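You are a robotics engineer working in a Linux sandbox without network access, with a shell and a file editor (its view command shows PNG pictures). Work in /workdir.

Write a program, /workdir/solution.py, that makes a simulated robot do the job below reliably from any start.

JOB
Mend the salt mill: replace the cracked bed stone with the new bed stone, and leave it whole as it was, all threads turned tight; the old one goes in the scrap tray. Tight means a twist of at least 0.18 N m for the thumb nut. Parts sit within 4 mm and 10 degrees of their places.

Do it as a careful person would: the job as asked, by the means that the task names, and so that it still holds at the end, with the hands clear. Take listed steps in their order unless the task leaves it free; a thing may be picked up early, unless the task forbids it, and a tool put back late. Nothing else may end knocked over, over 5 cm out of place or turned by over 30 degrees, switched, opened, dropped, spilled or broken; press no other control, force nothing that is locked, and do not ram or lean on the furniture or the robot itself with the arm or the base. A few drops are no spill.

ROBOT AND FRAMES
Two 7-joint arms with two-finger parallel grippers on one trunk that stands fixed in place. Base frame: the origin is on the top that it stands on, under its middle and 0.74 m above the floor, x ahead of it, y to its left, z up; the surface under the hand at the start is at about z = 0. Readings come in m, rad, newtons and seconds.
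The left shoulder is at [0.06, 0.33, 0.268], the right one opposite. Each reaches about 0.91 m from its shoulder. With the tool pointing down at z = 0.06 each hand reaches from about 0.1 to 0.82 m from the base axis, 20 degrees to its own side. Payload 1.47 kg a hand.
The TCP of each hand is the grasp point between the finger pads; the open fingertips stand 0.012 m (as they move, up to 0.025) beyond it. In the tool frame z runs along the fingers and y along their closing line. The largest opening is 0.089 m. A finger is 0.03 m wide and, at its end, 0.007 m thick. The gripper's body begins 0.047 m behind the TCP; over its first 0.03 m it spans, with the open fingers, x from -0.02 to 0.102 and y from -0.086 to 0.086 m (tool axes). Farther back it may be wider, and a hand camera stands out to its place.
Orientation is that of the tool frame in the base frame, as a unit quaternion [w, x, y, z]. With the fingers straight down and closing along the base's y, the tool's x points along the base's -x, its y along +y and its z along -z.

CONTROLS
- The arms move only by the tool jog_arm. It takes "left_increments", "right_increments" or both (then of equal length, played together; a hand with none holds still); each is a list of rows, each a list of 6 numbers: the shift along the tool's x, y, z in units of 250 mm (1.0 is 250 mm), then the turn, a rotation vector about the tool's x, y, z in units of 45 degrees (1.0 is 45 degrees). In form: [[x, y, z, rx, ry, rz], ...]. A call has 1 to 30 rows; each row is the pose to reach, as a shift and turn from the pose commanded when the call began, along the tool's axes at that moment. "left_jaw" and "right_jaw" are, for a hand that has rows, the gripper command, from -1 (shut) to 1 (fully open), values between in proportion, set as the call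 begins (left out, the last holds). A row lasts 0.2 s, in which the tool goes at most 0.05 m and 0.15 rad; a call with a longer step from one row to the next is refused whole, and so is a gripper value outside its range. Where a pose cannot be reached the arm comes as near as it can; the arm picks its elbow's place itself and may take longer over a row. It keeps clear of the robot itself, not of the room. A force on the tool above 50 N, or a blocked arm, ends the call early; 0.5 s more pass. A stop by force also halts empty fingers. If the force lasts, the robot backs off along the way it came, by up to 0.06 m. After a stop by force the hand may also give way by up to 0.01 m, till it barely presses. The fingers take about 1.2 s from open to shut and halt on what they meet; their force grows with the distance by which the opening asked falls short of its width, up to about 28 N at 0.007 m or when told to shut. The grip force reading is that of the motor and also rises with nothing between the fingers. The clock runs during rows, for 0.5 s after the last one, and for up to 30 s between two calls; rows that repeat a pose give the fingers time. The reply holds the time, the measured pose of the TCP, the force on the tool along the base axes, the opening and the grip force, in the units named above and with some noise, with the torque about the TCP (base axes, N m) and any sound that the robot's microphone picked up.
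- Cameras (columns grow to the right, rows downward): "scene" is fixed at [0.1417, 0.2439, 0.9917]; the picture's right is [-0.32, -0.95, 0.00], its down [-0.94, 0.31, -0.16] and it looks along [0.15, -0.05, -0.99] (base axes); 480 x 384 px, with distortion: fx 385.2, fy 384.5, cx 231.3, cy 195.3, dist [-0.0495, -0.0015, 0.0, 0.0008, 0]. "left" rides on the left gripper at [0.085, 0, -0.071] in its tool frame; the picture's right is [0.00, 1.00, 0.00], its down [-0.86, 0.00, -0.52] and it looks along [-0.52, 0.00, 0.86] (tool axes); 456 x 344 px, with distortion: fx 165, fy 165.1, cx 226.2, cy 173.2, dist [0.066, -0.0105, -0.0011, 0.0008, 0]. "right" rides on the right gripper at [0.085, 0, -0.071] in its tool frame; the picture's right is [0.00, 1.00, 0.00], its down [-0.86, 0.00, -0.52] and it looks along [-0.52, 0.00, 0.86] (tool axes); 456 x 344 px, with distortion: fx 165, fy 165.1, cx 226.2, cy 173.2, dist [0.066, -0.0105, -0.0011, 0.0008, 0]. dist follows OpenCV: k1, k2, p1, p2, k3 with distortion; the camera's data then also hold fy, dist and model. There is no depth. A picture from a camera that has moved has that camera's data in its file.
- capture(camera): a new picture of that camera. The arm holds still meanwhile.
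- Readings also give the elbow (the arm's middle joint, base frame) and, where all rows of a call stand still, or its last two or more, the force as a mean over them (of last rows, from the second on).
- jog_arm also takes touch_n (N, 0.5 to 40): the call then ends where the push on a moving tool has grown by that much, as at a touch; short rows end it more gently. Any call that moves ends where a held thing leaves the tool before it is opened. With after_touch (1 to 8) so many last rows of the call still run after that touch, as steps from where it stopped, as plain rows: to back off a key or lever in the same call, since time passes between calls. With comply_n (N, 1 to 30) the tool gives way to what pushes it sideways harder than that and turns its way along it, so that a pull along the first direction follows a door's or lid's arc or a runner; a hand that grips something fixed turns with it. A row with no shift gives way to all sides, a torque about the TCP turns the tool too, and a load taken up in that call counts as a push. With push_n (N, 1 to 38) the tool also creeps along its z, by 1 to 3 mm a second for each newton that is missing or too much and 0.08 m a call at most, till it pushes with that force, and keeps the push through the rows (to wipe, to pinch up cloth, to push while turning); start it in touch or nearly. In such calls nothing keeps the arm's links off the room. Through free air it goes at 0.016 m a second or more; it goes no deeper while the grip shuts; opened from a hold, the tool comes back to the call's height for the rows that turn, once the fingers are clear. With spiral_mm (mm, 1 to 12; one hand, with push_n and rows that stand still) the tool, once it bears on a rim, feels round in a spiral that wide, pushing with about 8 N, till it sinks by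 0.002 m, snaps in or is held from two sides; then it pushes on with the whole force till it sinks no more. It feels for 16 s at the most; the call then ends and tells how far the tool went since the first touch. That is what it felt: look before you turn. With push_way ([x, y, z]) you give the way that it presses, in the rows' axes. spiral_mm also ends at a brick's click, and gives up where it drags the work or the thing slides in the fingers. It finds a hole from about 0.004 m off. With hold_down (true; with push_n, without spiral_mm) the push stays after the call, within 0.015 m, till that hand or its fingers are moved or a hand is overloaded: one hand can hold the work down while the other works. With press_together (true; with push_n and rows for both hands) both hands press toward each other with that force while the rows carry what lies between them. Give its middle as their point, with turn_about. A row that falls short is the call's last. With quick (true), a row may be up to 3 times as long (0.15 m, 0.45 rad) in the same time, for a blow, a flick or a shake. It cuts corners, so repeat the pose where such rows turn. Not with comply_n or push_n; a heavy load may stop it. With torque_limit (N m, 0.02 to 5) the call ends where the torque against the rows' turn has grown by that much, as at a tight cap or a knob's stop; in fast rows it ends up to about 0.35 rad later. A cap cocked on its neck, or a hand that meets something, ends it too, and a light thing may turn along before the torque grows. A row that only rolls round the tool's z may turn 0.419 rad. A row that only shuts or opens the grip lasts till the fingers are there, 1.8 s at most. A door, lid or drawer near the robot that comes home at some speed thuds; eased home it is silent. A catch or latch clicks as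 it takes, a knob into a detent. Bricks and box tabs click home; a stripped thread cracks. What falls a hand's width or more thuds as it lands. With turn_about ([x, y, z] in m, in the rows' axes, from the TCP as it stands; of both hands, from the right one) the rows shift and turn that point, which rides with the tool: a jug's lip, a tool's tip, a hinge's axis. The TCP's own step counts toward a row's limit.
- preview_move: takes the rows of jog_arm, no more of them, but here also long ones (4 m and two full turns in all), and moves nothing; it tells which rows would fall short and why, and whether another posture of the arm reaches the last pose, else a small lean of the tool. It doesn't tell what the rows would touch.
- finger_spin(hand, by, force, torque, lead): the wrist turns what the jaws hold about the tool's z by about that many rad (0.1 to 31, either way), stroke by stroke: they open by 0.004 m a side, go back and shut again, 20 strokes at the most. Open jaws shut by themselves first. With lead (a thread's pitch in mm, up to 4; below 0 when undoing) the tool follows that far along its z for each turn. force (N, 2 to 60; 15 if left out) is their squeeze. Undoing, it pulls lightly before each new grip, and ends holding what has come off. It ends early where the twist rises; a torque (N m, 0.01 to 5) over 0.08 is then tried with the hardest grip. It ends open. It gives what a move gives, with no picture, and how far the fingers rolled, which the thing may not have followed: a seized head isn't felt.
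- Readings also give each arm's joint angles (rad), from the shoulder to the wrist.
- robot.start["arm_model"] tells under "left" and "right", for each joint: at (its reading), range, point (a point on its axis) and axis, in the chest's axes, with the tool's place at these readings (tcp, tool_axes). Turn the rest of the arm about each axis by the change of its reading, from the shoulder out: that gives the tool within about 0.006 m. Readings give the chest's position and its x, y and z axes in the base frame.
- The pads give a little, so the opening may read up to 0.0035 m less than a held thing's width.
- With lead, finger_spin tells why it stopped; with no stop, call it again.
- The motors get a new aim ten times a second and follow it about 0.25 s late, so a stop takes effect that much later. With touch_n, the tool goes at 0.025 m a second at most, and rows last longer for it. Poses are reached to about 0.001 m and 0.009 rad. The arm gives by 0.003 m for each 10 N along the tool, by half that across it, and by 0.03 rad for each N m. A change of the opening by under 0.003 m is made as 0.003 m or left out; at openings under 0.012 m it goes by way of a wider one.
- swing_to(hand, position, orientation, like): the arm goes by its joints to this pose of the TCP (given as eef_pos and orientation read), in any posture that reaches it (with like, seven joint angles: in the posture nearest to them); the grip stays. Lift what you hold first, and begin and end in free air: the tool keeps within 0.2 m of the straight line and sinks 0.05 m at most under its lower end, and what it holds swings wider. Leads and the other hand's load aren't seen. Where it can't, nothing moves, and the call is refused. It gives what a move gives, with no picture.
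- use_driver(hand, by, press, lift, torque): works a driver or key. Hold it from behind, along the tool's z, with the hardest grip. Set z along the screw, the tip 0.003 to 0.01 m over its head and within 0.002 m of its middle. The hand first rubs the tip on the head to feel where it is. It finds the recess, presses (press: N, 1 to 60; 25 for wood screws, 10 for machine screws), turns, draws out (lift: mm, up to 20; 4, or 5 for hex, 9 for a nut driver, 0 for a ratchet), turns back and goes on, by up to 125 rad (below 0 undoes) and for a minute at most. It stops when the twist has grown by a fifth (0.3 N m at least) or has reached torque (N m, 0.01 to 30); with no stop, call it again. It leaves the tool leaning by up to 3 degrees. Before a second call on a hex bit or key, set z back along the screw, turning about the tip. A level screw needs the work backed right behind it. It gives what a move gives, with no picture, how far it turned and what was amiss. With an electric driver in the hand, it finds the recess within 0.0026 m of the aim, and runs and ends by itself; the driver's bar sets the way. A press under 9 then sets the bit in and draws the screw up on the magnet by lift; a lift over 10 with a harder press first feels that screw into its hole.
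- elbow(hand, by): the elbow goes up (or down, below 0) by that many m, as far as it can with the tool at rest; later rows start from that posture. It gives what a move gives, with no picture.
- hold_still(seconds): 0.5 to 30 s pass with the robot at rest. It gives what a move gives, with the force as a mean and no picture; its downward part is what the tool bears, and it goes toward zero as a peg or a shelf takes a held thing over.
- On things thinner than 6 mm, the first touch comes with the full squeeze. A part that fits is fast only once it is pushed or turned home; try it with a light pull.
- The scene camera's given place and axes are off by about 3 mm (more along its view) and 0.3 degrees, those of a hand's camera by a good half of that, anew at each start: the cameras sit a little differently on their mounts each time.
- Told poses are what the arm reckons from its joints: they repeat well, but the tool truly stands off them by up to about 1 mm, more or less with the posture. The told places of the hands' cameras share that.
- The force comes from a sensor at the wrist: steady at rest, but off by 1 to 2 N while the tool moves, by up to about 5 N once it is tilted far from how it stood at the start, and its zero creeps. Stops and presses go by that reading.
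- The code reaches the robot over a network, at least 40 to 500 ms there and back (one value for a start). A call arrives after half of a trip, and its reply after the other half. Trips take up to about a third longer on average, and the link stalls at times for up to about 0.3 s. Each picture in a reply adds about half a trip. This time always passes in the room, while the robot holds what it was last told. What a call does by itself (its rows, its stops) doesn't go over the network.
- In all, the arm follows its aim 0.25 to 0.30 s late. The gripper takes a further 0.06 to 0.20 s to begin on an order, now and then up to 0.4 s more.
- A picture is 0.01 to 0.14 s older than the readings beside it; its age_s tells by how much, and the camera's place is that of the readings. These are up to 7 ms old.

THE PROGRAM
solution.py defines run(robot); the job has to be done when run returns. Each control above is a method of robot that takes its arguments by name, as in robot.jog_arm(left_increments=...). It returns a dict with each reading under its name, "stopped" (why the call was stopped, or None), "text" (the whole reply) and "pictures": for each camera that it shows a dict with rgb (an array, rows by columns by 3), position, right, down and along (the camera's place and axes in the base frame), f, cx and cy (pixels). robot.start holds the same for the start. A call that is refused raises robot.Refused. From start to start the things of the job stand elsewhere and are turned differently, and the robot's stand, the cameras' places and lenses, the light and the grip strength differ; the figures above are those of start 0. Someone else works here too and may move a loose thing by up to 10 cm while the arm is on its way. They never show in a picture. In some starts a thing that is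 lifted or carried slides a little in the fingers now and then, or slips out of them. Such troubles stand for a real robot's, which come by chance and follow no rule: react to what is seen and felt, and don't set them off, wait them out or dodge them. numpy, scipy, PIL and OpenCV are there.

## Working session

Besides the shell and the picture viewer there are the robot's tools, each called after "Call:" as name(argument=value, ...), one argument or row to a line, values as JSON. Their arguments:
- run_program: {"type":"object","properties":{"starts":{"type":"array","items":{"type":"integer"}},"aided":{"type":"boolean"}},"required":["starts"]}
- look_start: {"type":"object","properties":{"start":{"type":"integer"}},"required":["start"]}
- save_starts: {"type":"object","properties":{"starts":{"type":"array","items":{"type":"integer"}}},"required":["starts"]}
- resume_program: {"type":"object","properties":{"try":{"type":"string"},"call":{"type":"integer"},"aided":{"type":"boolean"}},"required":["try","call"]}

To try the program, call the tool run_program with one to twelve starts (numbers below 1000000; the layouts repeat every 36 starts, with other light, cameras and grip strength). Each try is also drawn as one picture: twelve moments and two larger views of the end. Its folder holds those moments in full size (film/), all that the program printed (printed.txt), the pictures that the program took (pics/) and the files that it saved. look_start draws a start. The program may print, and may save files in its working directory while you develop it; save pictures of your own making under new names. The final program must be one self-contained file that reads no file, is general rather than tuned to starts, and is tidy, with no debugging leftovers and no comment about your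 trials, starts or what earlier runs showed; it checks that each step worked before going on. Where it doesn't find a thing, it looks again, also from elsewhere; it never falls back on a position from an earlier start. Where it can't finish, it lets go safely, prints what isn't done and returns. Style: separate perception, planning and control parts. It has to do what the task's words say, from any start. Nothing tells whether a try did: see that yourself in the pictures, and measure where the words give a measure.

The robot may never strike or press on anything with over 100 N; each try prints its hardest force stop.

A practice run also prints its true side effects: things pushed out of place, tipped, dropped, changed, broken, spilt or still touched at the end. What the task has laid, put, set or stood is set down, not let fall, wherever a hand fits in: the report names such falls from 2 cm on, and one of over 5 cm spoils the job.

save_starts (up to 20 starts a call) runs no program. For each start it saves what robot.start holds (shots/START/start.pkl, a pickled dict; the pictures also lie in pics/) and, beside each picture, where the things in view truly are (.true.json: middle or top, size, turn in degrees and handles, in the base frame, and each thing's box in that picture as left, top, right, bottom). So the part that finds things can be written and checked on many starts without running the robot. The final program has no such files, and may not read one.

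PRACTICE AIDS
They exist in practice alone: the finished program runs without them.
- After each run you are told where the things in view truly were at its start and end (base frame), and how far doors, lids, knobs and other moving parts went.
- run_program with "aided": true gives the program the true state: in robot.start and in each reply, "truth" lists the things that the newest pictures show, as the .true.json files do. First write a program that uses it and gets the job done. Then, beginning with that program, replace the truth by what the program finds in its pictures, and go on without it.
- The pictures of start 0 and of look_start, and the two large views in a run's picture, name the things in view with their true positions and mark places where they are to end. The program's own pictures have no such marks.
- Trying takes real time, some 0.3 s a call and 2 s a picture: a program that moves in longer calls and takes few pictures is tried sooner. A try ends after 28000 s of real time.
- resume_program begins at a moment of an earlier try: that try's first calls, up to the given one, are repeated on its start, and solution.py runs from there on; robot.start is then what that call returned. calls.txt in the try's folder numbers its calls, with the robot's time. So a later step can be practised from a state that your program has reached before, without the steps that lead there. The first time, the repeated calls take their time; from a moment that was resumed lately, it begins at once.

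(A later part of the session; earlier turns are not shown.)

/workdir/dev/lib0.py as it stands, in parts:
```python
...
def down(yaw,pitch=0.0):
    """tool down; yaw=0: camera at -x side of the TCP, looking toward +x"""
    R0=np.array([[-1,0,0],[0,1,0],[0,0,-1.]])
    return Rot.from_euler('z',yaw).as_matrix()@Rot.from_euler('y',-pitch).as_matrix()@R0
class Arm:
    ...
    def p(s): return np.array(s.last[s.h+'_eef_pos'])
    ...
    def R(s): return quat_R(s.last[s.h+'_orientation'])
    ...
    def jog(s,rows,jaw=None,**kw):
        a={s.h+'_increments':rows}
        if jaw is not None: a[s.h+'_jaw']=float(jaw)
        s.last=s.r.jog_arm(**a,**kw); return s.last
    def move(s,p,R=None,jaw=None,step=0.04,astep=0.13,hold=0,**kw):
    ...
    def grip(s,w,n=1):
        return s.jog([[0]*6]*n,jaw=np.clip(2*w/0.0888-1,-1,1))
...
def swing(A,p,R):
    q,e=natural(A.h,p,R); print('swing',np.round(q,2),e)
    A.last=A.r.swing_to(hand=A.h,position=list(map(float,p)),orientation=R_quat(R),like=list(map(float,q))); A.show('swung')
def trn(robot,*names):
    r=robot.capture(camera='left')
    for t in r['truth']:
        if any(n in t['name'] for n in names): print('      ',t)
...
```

View /workdir/dev/v.png

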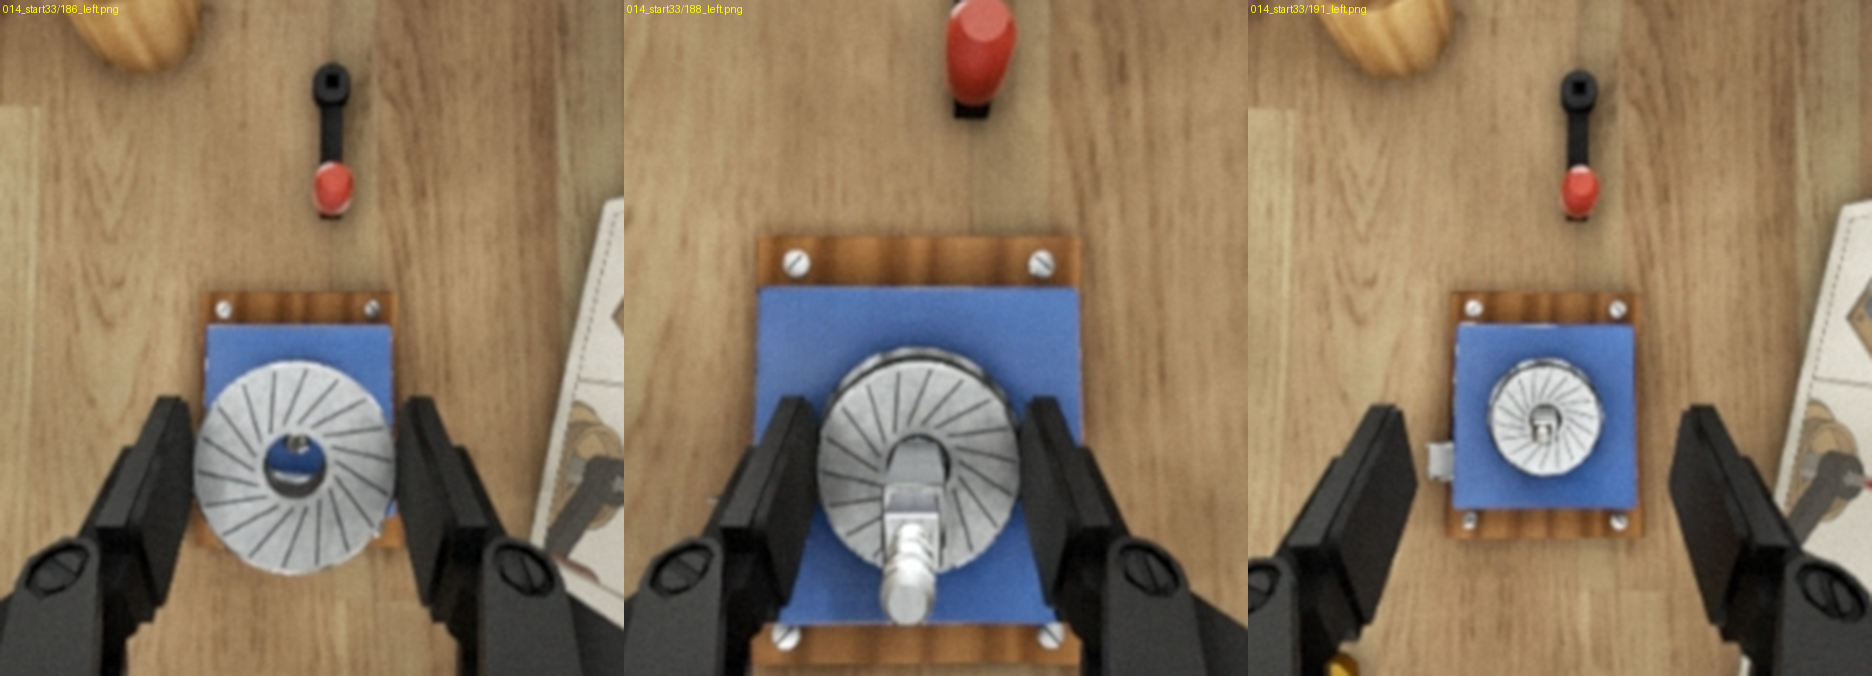

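```bash
cd /workdir && cat > dev/cam.py <<'E'
import numpy as np, cv2, json
from PIL import Image
def load(f):
    d=json.load(open(f.replace('.png','.json'))); d['rgb']=np.array(Image.open(f).convert('RGB'))
    for k in('position','right','down','along','dist'): d[k]=np.array(d[k],float)
    return d
def proj(c,P):
    d=np.asarray(P,float)-c['position']; z=d@c['along']; x=d@c['right']/z; y=d@c['down']/z
    k1,k2,p1,p2,k3=c['dist']; r2=x*x+y*y; g=1+r2*(k1+r2*(k2+r2*k3))
    return np.stack([c['f']*(x*g+2*p1*x*y+p2*(r2+2*x*x))+c['cx'],c['fy']*(y*g+p1*(r2+2*y*y)+2*p2*x*y)+c['cy']],-1)
def rect(c,xy,z,half,res,grid=0.01):
    n=int(round(half/res)); a=np.arange(-n,n+1)*res
    X,Y=np.meshgrid(a,-a); P=np.stack([X+xy[0],Y+xy[1],np.full_like(X,z)],-1)
    uv=proj(c,P).astype(np.float32); im=cv2.remap(c['rgb'],uv[...,0],uv[...,1],cv2.INTER_CUBIC)
    if grid:
        o=im.copy(); m=int(half/grid)
        for k in range(-m,m+1):
            i=n+int(round(k*grid/res)); col=(0,255,0) if k else (255,0,255)
            cv2.line(o,(i,0),(i,2*n),col,1); cv2.line(o,(0,i),(2*n,i),col,1)
        im=cv2.addWeighted(im,0.65,o,0.35,0)
    return im
def vrect(c,xy,zc,half,res,grid=0.01,u=None):
    n=int(round(half/res)); a=np.arange(-n,n+1)*res
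    if u is None:
        v=np.array(xy)-c['position'][:2]; v/=np.linalg.norm(v); u=np.array([v[1],-v[0]])
    X,Z=np.meshgrid(a,-a); P=np.stack([xy[0]+X*u[0],xy[1]+X*u[1],Z+zc],-1)
    uv=proj(c,P).astype(np.float32); im=cv2.remap(c['rgb'],uv[...,0],uv[...,1],cv2.INTER_CUBIC)
    o=im.copy(); m=int(half/grid)
    for k in range(-m,m+1):
        i=n+int(round(k*grid/res)); col=(0,255,0) if k else (255,0,255)
        cv2.line(o,(i,0),(i,2*n),col,1); cv2.line(o,(0,i),(2*n,i),col,1)
    return cv2.addWeighted(im,0.65,o,0.35,0)
def sheet(ims,out,cols=3):
    h=max(i.shape[0] for i in ims); w=max(i.shape[1] for i in ims)
    M=np.zeros((h*((len(ims)+cols-1)//cols),w*cols,3),np.uint8)
    for k,i in enumerate(ims): M[(k//cols)*h:(k//cols)*h+i.shape[0],(k%cols)*w:(k%cols)*w+i.shape[1]]=i
    Image.fromarray(M).save(out)
E
cat > dev/t.py <<'E'
from cam import *
m=(0.34,0.35)
P=lambda r,n: load(f'/workdir/runs/{r:03d}_start33/pics/{n:03d}_left.png')
ims=[rect(P(12,154),m,0.026,0.08,0.00027),rect(P(12,154),m,0.006,0.08,0.00027),
 vrect(P(12,149),m,0.08,0.05,0.00017),
 rect(P(12,144),(0.131,0.621),0.02,0.04,0.000135),rect(P(13,186),(0.368,0.191),0.02,0.04,0.000135),rect(P(10,78),(0.36,0.517),0.012,0.055,0.000185)]
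sheet(ims,'/workdir/dev/v.png')
E
cd dev && python3 t.py
```

```text
(no output)
```

View /workdir/dev/v.png

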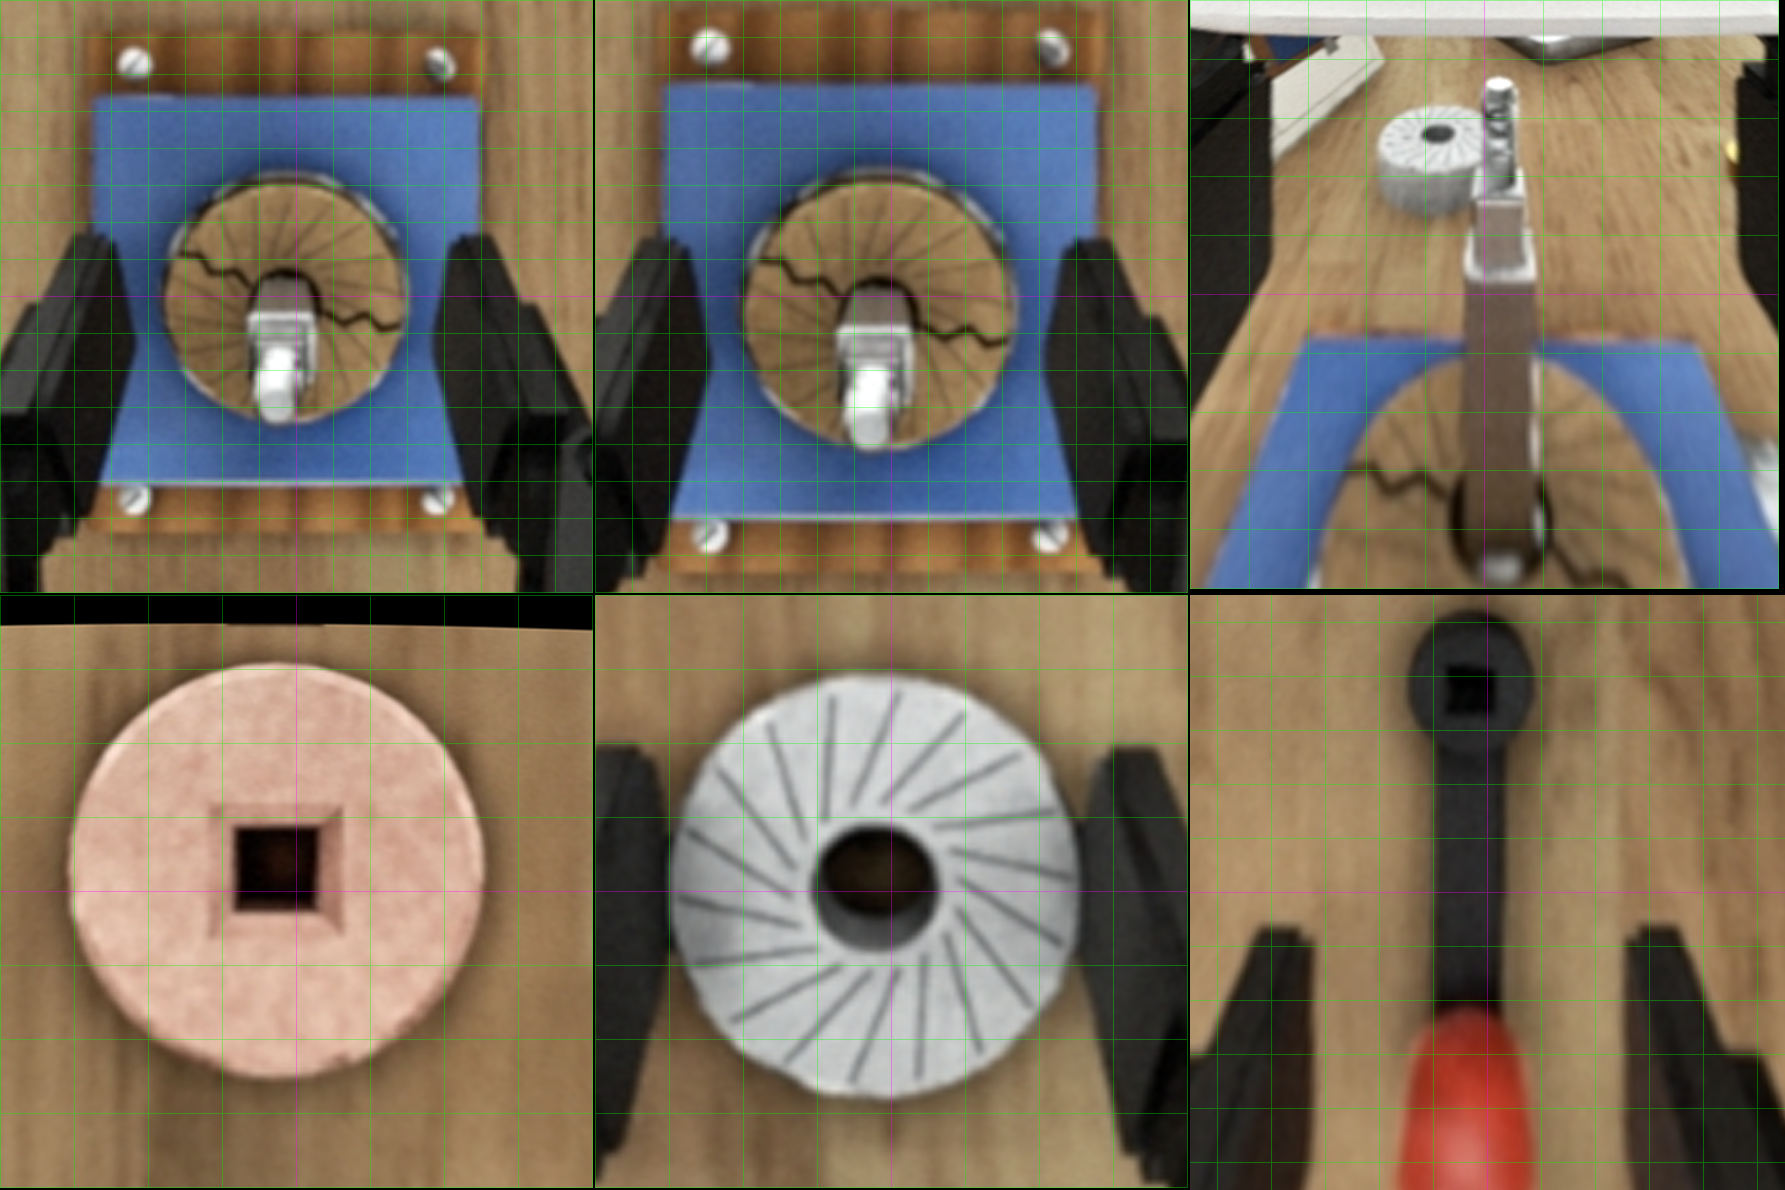

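```bash
cd /workdir && cat >> dev/lib0.py <<'E'
def st(L,tag=''):
    r=L.last;h=L.h
    rv=Rot.from_matrix(L.R@down(-np.pi/2).T).as_rotvec()
    print(tag,'t',r['time'],'p',r[h+'_eef_pos'],'rv',np.round(rv,4),'F',r.get(h+'_mean force',r[h+'_force']),'T',r[h+'_wrist_torque'],'g',r[h+'_finger_gap'],'|',[l for l in r['text'].split('\n') if not l.startswith(('right_','chest','left_','left joints','time'))])
E
cat > dev/e2.py <<'E'
def run(robot):
    L=Arm(robot,'left')
    Y=-np.pi/2; R=down(Y)
    L.move([0.34,0.35,0.2],R); swing(L,[0.131,0.621,0.2],R)
    L.move([0.131,0.621,0.06],R,jaw=0.7); st(L)
    for k in range(3): L.jog([[0]*6]); st(L,'still')
    for k in range(8): L.jog([[0,0,0.002/0.25,0,0,0]]); st(L,'dz')
    for k in range(5): L.jog([[0.0002/0.25,0,0,0,0,0]]); st(L,'dx')
    L.move([0.131,0.621,0.027],R,hold=1); st(L); L.grip(0); st(L); 
    L.move([0.131,0.621,0.18],R); L.move([0.34,0.35,0.18],R); trn(robot,'runner')
    L.move([0.34,0.35,0.13],R,step=0.01); st(L); trn(robot,'runner')
    for dx,dy,da in [(0,0,0),(0.001,0,0),(0.002,0,0),(0,-0.002,0),(0,0,5),(0,0,10)]:
        Ra=down(Y+np.radians(da))
        L.move([0.34+dx,0.35+dy,0.119],Ra,hold=1); st(L,f'above {dx,dy,da}')
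        L.move([0.34+dx,0.35+dy,0.100],Ra,step=0.003,touch_n=5); st(L,'   down')
        L.move(np.r_[L.p[:2],0.119],Ra)
    trn(robot,'runner')
    L.move([0.342,0.3485,0.119],R,hold=1); st(L)
    L.move([0.342,0.3485,0.100],R,step=0.003,touch_n=3); st(L,'   down')
    L.jog([[0]*6]*3,push_n=8,spiral_mm=4); st(L,'spiral'); trn(robot,'runner')
E
cat dev/lib0.py dev/e2.py > solution.py
```

```text
(no output)
```

Call:
resume_program(
  try="014_start33",
  call=171,
  aided=true,
)

```text
start 33: the program ran to its end; ended at 528 s after 49 calls; force stops 0; side effects: sm runner is still touched; picture: runs/015_start33/film.png
truly, at the start (base frame, m): new bed stone middle [0.368, 0.191, 0.01], turned 87.0 degrees; runner stone middle [0.34, 0.35, 0.056], turned -90.0 degrees; wooden hopper middle [0.34, 0.35, 0.057], turned -90.0 degrees; mill crank middle [0.34, 0.315, 0.106], turned -90.0 degrees; thumb nut middle [0.34, 0.35, 0.108], turned -90.0 degrees; scrap top [0.287, -0.007, 0.004], turned -60.0 degrees; scrap tray middle [0.287, -0.007, 0.01], turned -60.0 degrees; leaflet middle [0.565, 0.251, 0.133], turned -104.0 degrees
truly, at the end (base frame, m): new bed stone middle [0.34, 0.349, 0.036], turned 87.0 degrees; runner stone middle [0.341, 0.35, 0.056], turned -90.0 degrees; wooden hopper middle [0.24, 0.601, 0.031], turned -90.0 degrees; mill crank middle [0.36, 0.517, 0.018], turned -90.0 degrees; cracked bed stone middle [0.287, -0.006, 0.014], turned -90.0 degrees; scrap top [0.287, -0.007, 0.004], turned -60.0 degrees; leaflet middle [0.565, 0.251, 0.133], turned -104.0 degrees; scrap tray middle [0.287, -0.007, 0.01], turned -60.0 degrees; salt crock middle [0.62, 0.62, 0.059], turned -90.0 degrees
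0.1, -0.01] g 0.0552 | ["stopped in row 4 (left hand): the force on the tool changed by as much as was asked; the commanded pose now lies on the row's line, as far along as the tool got"]
above (0, -0.002, 0) t 510.6 p [0.3408, 0.3481, 0.1197] rv [ 0.0071 -0.0071 -0.0028] F [-0.3, 3.9, -0.3] T [0.0, -0.13, -0.05] g 0.0552 | []
   down t 512.0 p [0.3404, 0.3477, 0.1151] rv [ 0.0028  0.0057 -0.0014] F [-1.6, 2.6, -0.4] T [0.03, -0.11, 0.01] g 0.0552 | ["stopped in row 4 (left hand): the force on the tool changed by as much as was asked; the commanded pose now lies on the row's line, as far along as the tool got"]
above (0, 0, 5) t 514.0 p [0.3406, 0.3489, 0.1202] rv [-0.0099  0.0014  0.0891] F [-0.9, 0.1, -1.2] T [0.0, -0.12, 0.0] g 0.0552 | []
   down t 515.5 p [0.34, 0.3498, 0.1141] rv [-0.0071  0.0042  0.0891] F [-1.4, -1.5, 0.4] T [-0.03, -0.1, 0.0] g 0.0552 | ["stopped in row 4 (left hand): the force on the tool changed by as much as was asked; the commanded pose now lies on the row's line, as far along as the tool got"]
above (0, 0, 10) t 517.5 p [0.3403, 0.3498, 0.1193] rv [ 0.0042 -0.0014  0.1742] F [-0.7, 0.4, -1.3] T [-0.05, -0.1, 0.0] g 0.0552 | []
   down t 519.0 p [0.3402, 0.3499, 0.1146] rv [0.0028 0.     0.1713] F [-1.6, 0.0, 0.2] T [-0.03, -0.12, -0.01] g 0.0552 | ["stopped in row 4 (left hand): the force on the tool changed by as much as was asked; the commanded pose now lies on the row's line, as far along as the tool got"]
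       {'name': 'runner stone', 'centre': [0.341, 0.35, 0.102], 'size': [0.055, 0.055, 0.02], 'yaw': -80.0, 'tilt': 2, 'foot_top_z': [0.091, 0.113]}
 t 521.5 p [0.3417, 0.3487, 0.1185] rv [-0.0014  0.0014  0.0028] F [-1.1, 0.3, -1.0] T [-0.04, -0.17, 0.0] g 0.0552 | []
   down t 523.0 p [0.3411, 0.3486, 0.1153] rv [-0.0014  0.0014  0.0028] F [-1.1, 0.2, -1.1] T [-0.01, -0.15, -0.01] g 0.0552 | ["stopped in row 4 (left hand): the force on the tool changed by as much as was asked; the commanded pose now lies on the row's line, as far along as the tool got"]
spiral t 528.0 p [0.3402, 0.3503, 0.0736] rv [ 0.      0.     -0.0057] F [-1.66, 0.86, 1.6] T [0.0, -0.18, 0.01] g 0.0552 | ['the left tool went since the first touch: [-0.0011, 0.0016, -0.0413]', 'stopped in row 3 (left hand): it sank and bears again, or is held from two sides; the commanded pose is now the measured one']
       {'name': 'runner stone', 'centre': [0.341, 0.35, 0.056], 'size': [0.055, 0.055, 0.02], 'yaw': -90.0, 'tilt': 0, 'foot_top_z': [0.046, 0.066]}
```

```bash
cd /workdir; d=$(ls -d runs/* | tail -1); tail -1 $d/calls.txt; cut -c1-330 $d/printed.txt
```

```text
220 528.1 s capture
swing [-1.33 -0.57  0.    2.64  0.    1.07  0.24] 4.950966938539483e-07
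swung t 471.2 p [0.1307, 0.6201, 0.2001] q [0.001, 0.708, 0.706, 0.002] F [-1.0, 0.1, 0.2] T [0.0, -0.14, 0.0] gap 0.0703 0.0 j [-1.302, -0.578, -0.028, 2.646, -0.016, 1.07, 0.25] stop None
 t 473.5 p [0.1304, 0.6223, 0.0598] rv [0.     0.     0.0057] F [-1.1, 0.2, 0.3] T [-0.03, -0.16, 0.0] g 0.0752 | []
still t 474.4 p [0.1305, 0.6223, 0.0598] rv [0.     0.     0.0057] F [-0.99, 0.13, 0.33] T [-0.01, -0.15, 0.0] g 0.0752 | []
still t 475.3 p [0.1305, 0.6223, 0.0598] rv [0.     0.     0.0057] F [-1.0, 0.15, 0.34] T [0.0, -0.15, 0.0] g 0.0752 | []
still t 476.2 p [0.1305, 0.6223, 0.0598] rv [0.     0.     0.0057] F [-1.02, 0.15, 0.32] T [-0.03, -0.15, 0.0] g 0.0752 | []
dz t 477.3 p [0.1305, 0.6221, 0.0579] rv [0.     0.     0.0057] F [-0.8, 0.3, 0.2] T [-0.03, -0.11, -0.01] g 0.0752 | []
dz t 478.2 p [0.1306, 0.6221, 0.0566] rv [0.     0.     0.0057] F [-0.9, -0.2, 0.5] T [0.04, -0.14, -0.01] g 0.0752 | []
dz t 479.1 p [0.1304, 0.6218, 0.0542] rv [-0.0028 -0.      0.0057] F [-1.2, 0.1, 0.3] T [0.01, -0.16, -0.01] g 0.0752 | []
dz t 480.0 p [0.1304, 0.6224, 0.0517] rv [-0.0028 -0.      0.0057] F [-1.3, -0.3, 0.3] T [0.04, -0.18, 0.0] g 0.0752 | []
dz t 481.0 p [0.1306, 0.6227, 0.0499] rv [0.     0.     0.0057] F [-1.0, -0.3, 0.0] T [0.05, -0.14, 0.0] g 0.0752 | []
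dz t 481.9 p [0.1305, 0.6225, 0.0479] rv [0.     0.     0.0057] F [-0.7, -0.2, 0.1] T [0.02, -0.11, -0.01] g 0.0752 | []
dz t 482.8 p [0.1306, 0.6226, 0.0468] rv [0.     0.     0.0057] F [-0.7, -0.2, 0.3] T [0.04, -0.1, -0.01] g 0.0752 | []
dz t 483.7 p [0.1305, 0.6224, 0.044] rv [-0.0028 -0.      0.0057] F [-1.4, -0.1, 0.3] T [0.03, -0.2, 0.0] g 0.0752 | []
dx t 484.6 p [0.1305, 0.6224, 0.0441] rv [0.     0.     0.0057] F [-1.6, 0.0, 0.1] T [0.01, -0.23, 0.0] g 0.0752 | []
dx t 485.6 p [0.1305, 0.6224, 0.0441] rv [0.     0.     0.0057] F [-1.4, -0.1, 0.2] T [0.04, -0.2, -0.01] g 0.0752 | []
dx t 486.4 p [0.1305, 0.6224, 0.0441] rv [0.     0.     0.0057] F [-1.2, 0.1, 0.3] T [0.0, -0.18, -0.01] g 0.0752 | []
dx t 487.4 p [0.1309, 0.6235, 0.0438] rv [0.     0.     0.0057] F [-1.2, 0.2, 0.2] T [-0.02, -0.17, 0.0] g 0.0752 | []
dx t 488.2 p [0.1309, 0.6233, 0.0438] rv [0.     0.     0.0057] F [-1.0, 0.2, 0.1] T [-0.02, -0.14, 0.0] g 0.0752 | []
 t 489.4 p [0.1309, 0.621, 0.0276] rv [ 0.      0.     -0.0028] F [-0.8, 0.0, 0.3] T [0.02, -0.11, 0.0] g 0.0752 | []
 t 491.4 p [0.1309, 0.6208, 0.0277] rv [ 0.0028  0.     -0.0028] F [-0.73, -0.1, 0.54] T [0.0, -0.1, 0.0] g 0.0552 | []
       {'name': 'runner stone', 'centre': [0.342, 0.35, 0.161], 'size': [0.055, 0.055, 0.02], 'yaw': -89.0, 'tilt': 0, 'foot_top_z': [0.151, 0.171]}
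 t 497.4 p [0.3389, 0.3516, 0.1299] rv [-0.0014  0.0014 -0.0028] F [-0.9, -0.1, -0.7] T [0.02, -0.12, -0.01] g 0.0552 | []
       {'name': 'runner stone', 'centre': [0.339, 0.351, 0.113], 'size': [0.055, 0.055, 0.02], 'yaw': -90.0, 'tilt': 0, 'foot_top_z': [0.102, 0.123]}
above (0, 0, 0) t 498.8 p [0.3403, 0.3498, 0.1193] rv [-0.0014  0.0014 -0.0028] F [-0.9, 0.4, -0.7] T [-0.06, -0.13, -0.01] g 0.0552 | []
   down t 500.9 p [0.3402, 0.3499, 0.1002] rv [-0.0014  0.0014  0.0057] F [-1.1, 0.1, -1.1] T [-0.01, -0.17, -0.01] g 0.0552 | []
above (0.001, 0, 0) t 503.0 p [0.3416, 0.3503, 0.1188] rv [-0.0057 -0.0057 -0.0028] F [-1.4, 0.2, -1.1] T [-0.04, -0.19, -0.01] g 0.0552 | []
   down t 504.4 p [0.3412, 0.3505, 0.1148] rv [-0.0042 -0.0042 -0.0028] F [-2.4, 0.3, -0.4] T [-0.05, -0.16, -0.01] g 0.0552 | ["stopped in row 4 (left hand): the force on the tool changed by as much as was asked; the commanded pose now lies on the row's line, as far along as the tool got"]
above (0.002, 0, 0) t 506.4 p [0.3418, 0.3497, 0.1196] rv [-0.0014  0.0071 -0.0028] F [-2.3, 0.3, -1.3] T [-0.01, -0.1, -0.01] g 0.0552 | []
   down t 507.8 p [0.3416, 0.3502, 0.1154] rv [-0.0014  0.0042 -0.0028] F [-1.8, 0.2, 0.6] T [-0.05, -0.1, -0.01] g 0.0552 | ["stopped in row 4 (left hand): the force on the tool changed by as much as was asked; the commanded pose now lies on the row's line, as far along as the tool got"]
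above (0, -0.002, 0) t 510.6 p [0.3408, 0.3481, 0.1197] rv [ 0.0071 -0.0071 -0.0028] F [-0.3, 3.9, -0.3] T [0.0, -0.13, -0.05] g 0.0552 | []
   down t 512.0 p [0.3404, 0.3477, 0.1151] rv [ 0.0028  0.0057 -0.0014] F [-1.6, 2.6, -0.4] T [0.03, -0.11, 0.01] g 0.0552 | ["stopped in row 4 (left hand): the force on the tool changed by as much as was asked; the commanded pose now lies on the row's line, as far along as the tool got"]
above (0, 0, 5) t 514.0 p [0.3406, 0.3489, 0.1202] rv [-0.0099  0.0014  0.0891] F [-0.9, 0.1, -1.2] T [0.0, -0.12, 0.0] g 0.0552 | []
   down t 515.5 p [0.34, 0.3498, 0.1141] rv [-0.0071  0.0042  0.0891] F [-1.4, -1.5, 0.4] T [-0.03, -0.1, 0.0] g 0.0552 | ["stopped in row 4 (left hand): the force on the tool changed by as much as was asked; the commanded pose now lies on the row's line, as far along as the tool got"]
above (0, 0, 10) t 517.5 p [0.3403, 0.3498, 0.1193] rv [ 0.0042 -0.0014  0.1742] F [-0.7, 0.4, -1.3] T [-0.05, -0.1, 0.0] g 0.0552 | []
   down t 519.0 p [0.3402, 0.3499, 0.1146] rv [0.0028 0.     0.1713] F [-1.6, 0.0, 0.2] T [-0.03, -0.12, -0.01] g 0.0552 | ["stopped in row 4 (left hand): the force on the tool changed by as much as was asked; the commanded pose now lies on the row's line, as far along as the tool got"]
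       {'name': 'runner stone', 'centre': [0.341, 0.35, 0.102], 'size': [0.055, 0.055, 0.02], 'yaw': -80.0, 'tilt': 2, 'foot_top_z': [0.091, 0.113]}
 t 521.5 p [0.3417, 0.3487, 0.1185] rv [-0.0014  0.0014  0.0028] F [-1.1, 0.3, -1.0] T [-0.04, -0.17, 0.0] g 0.0552 | []
   down t 523.0 p [0.3411, 0.3486, 0.1153] rv [-0.0014  0.0014  0.0028] F [-1.1, 0.2, -1.1] T [-0.01, -0.15, -0.01] g 0.0552 | ["stopped in row 4 (left hand): the force on the tool changed by as much as was asked; the commanded pose now lies on the row's line, as far along as the tool got"]
spiral t 528.0 p [0.3402, 0.3503, 0.0736] rv [ 0.      0.     -0.0057] F [-1.66, 0.86, 1.6] T [0.0, -0.18, 0.01] g 0.0552 | ['the left tool went since the first touch: [-0.0011, 0.0016, -0.0413]', 'stopped in row 3 (left hand): it sank and bears again, or is held from two sides; the commanded pose is now the measured one']
       {'name': 'runner stone', 'centre': [0.341, 0.35, 0.056], 'size': [0.055, 0.055, 0.02], 'yaw': -90.0, 'tilt': 0, 'foot_top_z': [0.046, 0.066]}
```

```bash
cd /workdir && cat > dev/e2.py <<'E'
def run(robot):
    L=Arm(robot,'left')
    Y=-np.pi/2; R=down(Y)
    L.grip(0.075); L.move([0.34,0.35,0.2],R); L.move([0.24,0.601,0.2],R,jaw=1)
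    L.move([0.24,0.601,0.07],R); L.move([0.24,0.601,0.052],R,hold=1); L.grip(0); st(L)
    L.move([0.24,0.601,0.2],R); L.move([0.34,0.35,0.2],R); trn(robot,'hopper')
    L.move([0.34,0.35,0.125],R,step=0.02); st(L)
    for dx,dy in [(0,0),(0.0015,0),(0,-0.003)]:
        L.move([0.34+dx,0.35+dy,0.125],R); st(L,f'above {dx,dy}')
        L.move([0.34+dx,0.35+dy,0.075],R,step=0.004,touch_n=5); st(L,'   down')
        if dy==0: L.move(np.r_[L.p[:2],0.125],R)
    L.jog([[0]*6]*3,push_n=8,spiral_mm=4); st(L,'spiral'); trn(robot,'hopper')
    L.grip(0.0888); L.move([0.34,0.35,0.2],R)
    L.move([0.36,0.522,0.2],R,jaw=-0.2); L.move([0.36,0.522,0.05],R);  L.move([0.36,0.522,0.027],R,step=0.005,hold=1); L.grip(0); st(L); trn(robot,'crank')
    L.move([0.36,0.522,0.2],R); L.move([0.34,0.32,0.2],R); L.move([0.34,0.32,0.15],R); trn(robot,'crank')
    for dx,dy,da in [(0,0,0),(0.001,0,0),(0,0,4),(0,0,0)]:
        Ra=down(Y+np.radians(da)); c=np.array([0.34+dx,0.35+dy,0])-0.030*Ra[:,0]
        L.move(c+[0,0,0.147],Ra,hold=1); st(L,f'above {dx,dy,da}')
        L.move(c+[0,0,0.111],Ra,step=0.003,touch_n=4); st(L,'   down'); trn(robot,'crank')
        L.move(np.r_[L.p[:2],0.147],Ra)
    L.move([0.342,0.3215,0.147],R,hold=1); st(L)
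    L.move([0.342,0.3215,0.111],R,step=0.003,touch_n=3); st(L,'   down')
    L.jog([[0]*6]*3,push_n=6,spiral_mm=4); st(L,'spiral'); trn(robot,'crank')
    L.jog([[0]*6]*3,push_n=6,spiral_mm=4); st(L,'spiral'); trn(robot,'crank')
E
cat dev/lib0.py dev/e2.py > solution.py
```

```text
(no output)
```

Call:
resume_program(
  try="015_start33",
  call=220,
  aided=true,
)

```text
start 33: the program ran to its end; ended at 629 s after 53 calls; force stops 0; side effects: sm crank is still touched; picture: runs/016_start33/film.png
truly, at the start (base frame, m): new bed stone middle [0.368, 0.191, 0.01], turned 87.0 degrees; runner stone middle [0.34, 0.35, 0.056], turned -90.0 degrees; wooden hopper middle [0.34, 0.35, 0.057], turned -90.0 degrees; mill crank middle [0.34, 0.315, 0.106], turned -90.0 degrees; thumb nut middle [0.34, 0.35, 0.108], turned -90.0 degrees; scrap top [0.287, -0.007, 0.004], turned -60.0 degrees; scrap tray middle [0.287, -0.007, 0.01], turned -60.0 degrees; leaflet middle [0.565, 0.251, 0.133], turned -104.0 degrees
truly, at the end (base frame, m): runner stone middle [0.341, 0.35, 0.056], turned -90.0 degrees; wooden hopper middle [0.339, 0.35, 0.057], turned -90.0 degrees; mill crank middle [0.34, 0.315, 0.105], turned -89.0 degrees; thumb nut middle [0.221, 0.2, 0.008], turned -88.0 degrees; cracked bed stone middle [0.287, -0.006, 0.014], turned -90.0 degrees; scrap top [0.287, -0.007, 0.004], turned -60.0 degrees; leaflet middle [0.565, 0.251, 0.133], turned -104.0 degrees; scrap tray middle [0.287, -0.007, 0.01], turned -60.0 degrees; salt crock middle [0.62, 0.62, 0.059], turned -90.0 degrees
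ove (0, 0, 4) t 606.8 p [0.3426, 0.3204, 0.1472] rv [-0.      0.0028  0.075 ] F [-0.1, 0.0, 0.2] T [0.03, -0.01, -0.01] g 0.0141 | []
   down t 609.5 p [0.3417, 0.3209, 0.1247] rv [-0.0014 -0.0042  0.0665] F [-1.1, 0.9, -0.1] T [0.02, -0.1, 0.01] g 0.0141 | ["stopped in row 10 (left hand): the force on the tool changed by as much as was asked; the commanded pose now lies on the row's line, as far along as the tool got"]
       {'name': 'mill crank', 'centre': [0.342, 0.315, 0.115], 'size': [0.093, 0.024, 0.036], 'yaw': -86.0, 'tilt': 0, 'foot_top_z': [0.097, 0.133]}
above (0, 0, 0) t 611.8 p [0.3401, 0.3198, 0.1476] rv [-0.0014 -0.0042 -0.    ] F [-0.8, 0.2, -0.2] T [0.0, -0.1, -0.01] g 0.0141 | []
   down t 614.5 p [0.3395, 0.3204, 0.1244] rv [ 0.     -0.0057 -0.    ] F [-0.8, 0.3, -0.5] T [0.01, -0.11, 0.0] g 0.0141 | ["stopped in row 10 (left hand): the force on the tool changed by as much as was asked; the commanded pose now lies on the row's line, as far along as the tool got"]
       {'name': 'mill crank', 'centre': [0.34, 0.315, 0.115], 'size': [0.093, 0.024, 0.036], 'yaw': -90.0, 'tilt': 0, 'foot_top_z': [0.097, 0.133]}
 t 616.9 p [0.3419, 0.3211, 0.147] rv [ 0.0014  0.0042 -0.    ] F [-0.6, 0.1, -0.5] T [0.02, -0.08, 0.0] g 0.0141 | []
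   down t 618.3 p [0.3422, 0.321, 0.1419] rv [0.0028 0.0057 0.0028] F [-1.5, 0.3, 0.6] T [0.02, -0.05, 0.03] g 0.0141 | ["stopped in row 4 (left hand): the force on the tool changed by as much as was asked; the commanded pose now lies on the row's line, as far along as the tool got"]
spiral t 623.3 p [0.3401, 0.3205, 0.1152] rv [0.0071 0.0014 0.0113] F [-1.73, 0.15, 2.05] T [-0.04, -0.07, -0.01] g 0.0141 | ['the left tool went since the first touch: [-0.0019, -0.0003, -0.0266]', 'stopped in row 3 (left hand): it sank and bears again, or is held from two sides; the commanded pose is now the measured one']
       {'name': 'mill crank', 'centre': [0.341, 0.315, 0.105], 'size': [0.093, 0.024, 0.036], 'yaw': -89.0, 'tilt': 1, 'foot_top_z': [0.087, 0.124]}
spiral t 628.4 p [0.3399, 0.32, 0.1147] rv [ 0.0283 -0.0028  0.0113] F [-2.03, -0.42, 5.54] T [0.0, -0.1, -0.02] g 0.0141 | ['the left tool went since the first touch: [-0.0003, -0.0004, -0.0004]', 'stopped in row 3 (left hand): it sank and bears again, or is held from two sides; the commanded pose is now the measured one']
       {'name': 'mill crank', 'centre': [0.34, 0.315, 0.105], 'size': [0.093, 0.024, 0.036], 'yaw': -89.0, 'tilt': 2, 'foot_top_z': [0.085, 0.124]}
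```

```bash
cd /workdir; d=$(ls -d runs/* | tail -1); tail -1 $d/calls.txt; cut -c1-290 $d/printed.txt | sed 's/the force on the tool changed.*/touch/'
```

```text
273 628.6 s capture
 t 537.9 p [0.2395, 0.6012, 0.0525] rv [-0.      0.0028  0.0057] F [-0.91, 0.23, 0.93] T [-0.07, -0.18, 0.0] g 0.0769 | []
       {'name': 'wooden hopper', 'centre': [0.341, 0.351, 0.178], 'size': [0.077, 0.077, 0.061], 'yaw': -91.0, 'tilt': 0, 'foot_top_z': [0.147, 0.209]}
 t 544.2 p [0.3392, 0.3498, 0.1251] rv [ 0.0014 -0.0071  0.0057] F [-0.8, 0.5, 0.0] T [-0.07, -0.1, 0.0] g 0.0769 | []
above (0, 0) t 545.1 p [0.3405, 0.3503, 0.1246] rv [ 0.0057  0.0028 -0.0028] F [-1.0, 0.1, -0.3] T [0.01, -0.12, 0.01] g 0.0769 | []
   down t 548.6 p [0.3399, 0.3499, 0.0786] rv [-0.0028  0.0028 -0.0028] F [-0.9, 0.4, 0.7] T [-0.04, -0.09, 0.0] g 0.0769 | ["stopped in row 13 (left hand): touch
above (0.0015, 0) t 551.4 p [0.3419, 0.3497, 0.1253] rv [-0.0028 -0.     -0.0028] F [-1.1, 0.5, -0.5] T [-0.07, -0.18, -0.01] g 0.0769 | []
   down t 554.9 p [0.3411, 0.35, 0.0784] rv [ 0.0057  0.     -0.0028] F [-1.4, 0.0, 0.9] T [-0.04, -0.09, 0.0] g 0.0769 | ["stopped in row 13 (left hand): touch
above (0, -0.003) t 556.9 p [0.3402, 0.3475, 0.1251] rv [-0.0028 -0.     -0.0028] F [-0.5, 0.2, -0.5] T [-0.02, -0.08, 0.0] g 0.0769 | []
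   down t 560.5 p [0.3404, 0.3479, 0.0789] rv [ 0.0071 -0.0014 -0.0028] F [-1.5, 0.6, 0.2] T [0.02, -0.11, -0.01] g 0.0769 | ["stopped in row 13 (left hand): touch
spiral t 577.8 p [0.3381, 0.3489, 0.0731] rv [ 0.     -0.0141  0.017 ] F [-0.76, 1.49, 7.65] T [0.03, -0.13, -0.17] g 0.0769 | ['the left tool went since the first touch: [-0.0023, 0.0008, -0.0056]']
       {'name': 'wooden hopper', 'centre': [0.339, 0.35, 0.057], 'size': [0.077, 0.077, 0.061], 'yaw': -90.0, 'tilt': 0, 'foot_top_z': [0.026, 0.087]}
 t 589.9 p [0.3606, 0.522, 0.0278] rv [ 0.0028  0.     -0.0014] F [-1.05, 0.09, 0.54] T [0.02, -0.14, 0.01] g 0.0141 | []
       {'name': 'mill crank', 'centre': [0.361, 0.517, 0.018], 'size': [0.093, 0.024, 0.036], 'yaw': -90.0, 'tilt': 0, 'foot_top_z': [0.0, 0.036]}
       {'name': 'mill crank', 'centre': [0.34, 0.314, 0.141], 'size': [0.093, 0.024, 0.036], 'yaw': -90.0, 'tilt': 0, 'foot_top_z': [0.123, 0.159]}
above (0, 0, 0) t 596.8 p [0.3404, 0.3202, 0.1472] rv [-0.0042  0.0071 -0.0028] F [-0.8, 0.2, -0.3] T [0.01, -0.11, 0.01] g 0.0141 | []
   down t 599.4 p [0.3407, 0.3201, 0.1263] rv [-0.0028 -0.     -0.0014] F [-0.5, 0.3, -0.2] T [-0.02, -0.08, -0.01] g 0.0141 | ["stopped in row 10 (left hand): touch
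       {'name': 'mill crank', 'centre': [0.341, 0.315, 0.117], 'size': [0.093, 0.024, 0.036], 'yaw': -90.0, 'tilt': 0, 'foot_top_z': [0.098, 0.135]}
above (0.001, 0, 0) t 601.8 p [0.3403, 0.32, 0.146] rv [ 0.0071 -0.0042  0.0057] F [-0.5, 0.3, -0.5] T [-0.02, -0.07, 0.0] g 0.0141 | []
   down t 604.2 p [0.3413, 0.32, 0.1268] rv [ 0.  0. -0.] F [-1.4, 0.5, 0.6] T [0.03, -0.1, 0.02] g 0.0141 | ["stopped in row 9 (left hand): touch
       {'name': 'mill crank', 'centre': [0.341, 0.314, 0.117], 'size': [0.093, 0.024, 0.036], 'yaw': -90.0, 'tilt': 0, 'foot_top_z': [0.099, 0.135]}
above (0, 0, 4) t 606.8 p [0.3426, 0.3204, 0.1472] rv [-0.      0.0028  0.075 ] F [-0.1, 0.0, 0.2] T [0.03, -0.01, -0.01] g 0.0141 | []
   down t 609.5 p [0.3417, 0.3209, 0.1247] rv [-0.0014 -0.0042  0.0665] F [-1.1, 0.9, -0.1] T [0.02, -0.1, 0.01] g 0.0141 | ["stopped in row 10 (left hand): touch
       {'name': 'mill crank', 'centre': [0.342, 0.315, 0.115], 'size': [0.093, 0.024, 0.036], 'yaw': -86.0, 'tilt': 0, 'foot_top_z': [0.097, 0.133]}
above (0, 0, 0) t 611.8 p [0.3401, 0.3198, 0.1476] rv [-0.0014 -0.0042 -0.    ] F [-0.8, 0.2, -0.2] T [0.0, -0.1, -0.01] g 0.0141 | []
   down t 614.5 p [0.3395, 0.3204, 0.1244] rv [ 0.     -0.0057 -0.    ] F [-0.8, 0.3, -0.5] T [0.01, -0.11, 0.0] g 0.0141 | ["stopped in row 10 (left hand): touch
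       {'name': 'mill crank', 'centre': [0.34, 0.315, 0.115], 'size': [0.093, 0.024, 0.036], 'yaw': -90.0, 'tilt': 0, 'foot_top_z': [0.097, 0.133]}
 t 616.9 p [0.3419, 0.3211, 0.147] rv [ 0.0014  0.0042 -0.    ] F [-0.6, 0.1, -0.5] T [0.02, -0.08, 0.0] g 0.0141 | []
   down t 618.3 p [0.3422, 0.321, 0.1419] rv [0.0028 0.0057 0.0028] F [-1.5, 0.3, 0.6] T [0.02, -0.05, 0.03] g 0.0141 | ["stopped in row 4 (left hand): touch
spiral t 623.3 p [0.3401, 0.3205, 0.1152] rv [0.0071 0.0014 0.0113] F [-1.73, 0.15, 2.05] T [-0.04, -0.07, -0.01] g 0.0141 | ['the left tool went since the first touch: [-0.0019, -0.0003, -0.0266]', 'stopped in row 3 (left hand): it sank and bears again, or is held from two sides; the comm
       {'name': 'mill crank', 'centre': [0.341, 0.315, 0.105], 'size': [0.093, 0.024, 0.036], 'yaw': -89.0, 'tilt': 1, 'foot_top_z': [0.087, 0.124]}
spiral t 628.4 p [0.3399, 0.32, 0.1147] rv [ 0.0283 -0.0028  0.0113] F [-2.03, -0.42, 5.54] T [0.0, -0.1, -0.02] g 0.0141 | ['the left tool went since the first touch: [-0.0003, -0.0004, -0.0004]', 'stopped in row 3 (left hand): it sank and bears again, or is held from two sides; the comma
       {'name': 'mill crank', 'centre': [0.34, 0.315, 0.105], 'size': [0.093, 0.024, 0.036], 'yaw': -89.0, 'tilt': 2, 'foot_top_z': [0.085, 0.124]}
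```

```bash
cd /workdir && cat > dev/e2.py <<'E'
K="left joints allow a turn about the tool's z of"
def roll(L,ang,dz=0,step=0.41,**kw):
    n=int(np.ceil(abs(ang)/step))
    L.jog([[0,0,dz*k/n/0.25,0,0,ang*k/n/(np.pi/4)] for k in range(1,n+1)],**kw)
    st(L,f'roll {ang:.2f}'); print('         ',L.last['left_joint angles'],L.last.get(K))
def run(robot):
    L=Arm(robot,'left')
    Y=-np.pi/2; R=down(Y)
    L.grip(0.03); L.move([0.34,0.32,0.2],R); trn(robot,'crank')
    R=down(-np.pi/4)
    L.move([0.221,0.2,0.2],R,jaw=0); L.move([0.221,0.2,0.06],R); L.move([0.221,0.2,0.0277],R,step=0.01,hold=1); L.grip(0); st(L)
    L.move([0.221,0.2,0.2],R); R=down(np.radians(-25)); swing(L,[0.34,0.35,0.2],R)
    L.move([0.3415,0.351,0.15],R,step=0.02); st(L); trn(robot,'nut')
    L.move([0.3415,0.351,0.13],R,step=0.003,touch_n=3); st(L,'down')
    L.jog([[0]*6]*3,push_n=5,spiral_mm=4); st(L,'spiral'); trn(robot,'nut')
    L.jog([[0]*6]*3,push_n=3); st(L,'push')
    for k in range(9):
        roll(L,5.4,0.00086,torque_limit=0.1); trn(robot,'nut')
        if L.last['stopped']: break
        L.grip(0.035); roll(L,-5.4); L.grip(0.02); st(L,'gripped')
E
cat dev/lib0.py dev/e2.py > solution.py
```

```text
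(no output)
```

Call:
resume_program(
  try="016_start33",
  call=273,
  aided=true,
)

```text
start 33: the program ran to its end; ended at 727 s after 47 calls; force stops 0; side effects: sm nut is still touched; picture: runs/017_start33/film.png
truly, at the start (base frame, m): new bed stone middle [0.368, 0.191, 0.01], turned 87.0 degrees; runner stone middle [0.34, 0.35, 0.056], turned -90.0 degrees; wooden hopper middle [0.34, 0.35, 0.057], turned -90.0 degrees; mill crank middle [0.34, 0.315, 0.106], turned -90.0 degrees; thumb nut middle [0.34, 0.35, 0.108], turned -90.0 degrees; scrap top [0.287, -0.007, 0.004], turned -60.0 degrees; scrap tray middle [0.287, -0.007, 0.01], turned -60.0 degrees; leaflet middle [0.565, 0.251, 0.133], turned -104.0 degrees
truly, at the end (base frame, m): runner stone middle [0.341, 0.35, 0.056], turned -90.0 degrees; wooden hopper middle [0.339, 0.35, 0.057], turned -90.0 degrees; mill crank middle [0.34, 0.315, 0.106], turned -90.0 degrees; thumb nut middle [0.34, 0.35, 0.108], turned -72.0 degrees; cracked bed stone middle [0.287, -0.006, 0.014], turned -90.0 degrees; scrap top [0.287, -0.007, 0.004], turned -60.0 degrees; leaflet middle [0.565, 0.251, 0.133], turned -104.0 degrees; scrap tray middle [0.287, -0.007, 0.01], turned -60.0 degrees; salt crock middle [0.62, 0.62, 0.059], turned -90.0 degrees
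e-03  2.0166e+00] F [0.2, 2.5, 0.8] T [0.23, -0.01, -0.01] g 0.0273 | []
          [0.892, -0.881, -0.979, 2.775, -0.794, 1.11, -2.143] [1.222, -6.283]
       {'name': 'thumb nut', 'centre': [0.34, 0.35, 0.11], 'size': [0.028, 0.028, 0.016], 'yaw': 134.0, 'tilt': 0, 'foot_top_z': [0.102, 0.118]}
roll -5.40 t 696.3 p [0.34, 0.3497, 0.1288] rv [-0.0105 -0.0045  1.1395] F [-1.3, 0.8, 0.7] T [-0.11, -0.2, 0.0] g 0.0353 | []
          [-0.134, -0.532, 0.065, 2.836, 0.054, 0.829, 2.595] [6.283, -1.222]
gripped t 698.1 p [0.3402, 0.3497, 0.129] rv [-0.0105 -0.0045  1.1352] F [-0.9, 0.65, 0.55] T [-0.07, -0.15, -0.01] g 0.0275 | []
roll 5.40 t 702.8 p [0.3402, 0.3506, 0.1277] rv [1.7000e-03 1.7000e-03 2.0084e+00] F [-3.9, 3.7, 1.9] T [-0.16, -0.06, 0.03] g 0.0273 | []
          [0.897, -0.871, -0.981, 2.772, -0.789, 1.108, -2.15] [1.222, -6.283]
       {'name': 'thumb nut', 'centre': [0.34, 0.35, 0.109], 'size': [0.028, 0.028, 0.016], 'yaw': -173.0, 'tilt': 0, 'foot_top_z': [0.101, 0.117]}
roll -5.40 t 708.4 p [0.3403, 0.3498, 0.1284] rv [-0.0149 -0.      1.1352] F [-0.8, 0.7, 0.2] T [-0.07, -0.1, 0.0] g 0.0353 | []
          [-0.143, -0.529, 0.07, 2.836, 0.063, 0.829, 2.581] [6.283, -1.222]
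gripped t 710.4 p [0.3402, 0.3498, 0.128] rv [-0.0119 -0.003   1.1352] F [-1.04, 0.39, 0.39] T [0.0, -0.13, 0.01] g 0.0279 | []
roll 5.40 t 713.9 p [0.3403, 0.3505, 0.1268] rv [-0.0034 -0.      2.0142] F [-2.6, 4.4, 1.2] T [0.02, -0.22, 0.04] g 0.0279 | []
          [0.888, -0.871, -0.981, 2.779, -0.791, 1.1, -2.149] [1.222, -6.283]
       {'name': 'thumb nut', 'centre': [0.34, 0.35, 0.109], 'size': [0.028, 0.028, 0.016], 'yaw': -122.0, 'tilt': 0, 'foot_top_z': [0.101, 0.117]}
roll -5.40 t 718.8 p [0.3403, 0.3498, 0.1271] rv [-0.009  -0.      1.1371] F [-0.9, 0.2, 0.7] T [-0.01, -0.13, -0.01] g 0.0349 | []
          [-0.124, -0.524, 0.052, 2.836, 0.047, 0.826, 2.595] [6.283, -1.222]
gripped t 720.9 p [0.3404, 0.3499, 0.1272] rv [-0.0105 -0.0015  1.1332] F [-0.8, 0.44, 0.92] T [-0.01, -0.13, 0.0] g 0.0275 | []
roll 5.40 t 726.3 p [0.3403, 0.3505, 0.126] rv [-5.1000e-03 -1.7000e-03  2.0205e+00] F [-0.8, 0.6, 1.0] T [-0.03, -0.11, -0.01] g 0.0275 | ['stopped in row 14 (left hand): the torque grew by the amount asked; the commanded pose is now the measured one']
          [0.88, -0.86, -0.976, 2.782, -0.785, 1.087, -2.147] [1.222, -6.283]
       {'name': 'thumb nut', 'centre': [0.34, 0.35, 0.108], 'size': [0.028, 0.028, 0.016], 'yaw': -72.0, 'tilt': 0, 'foot_top_z': [0.1, 0.116]}
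```

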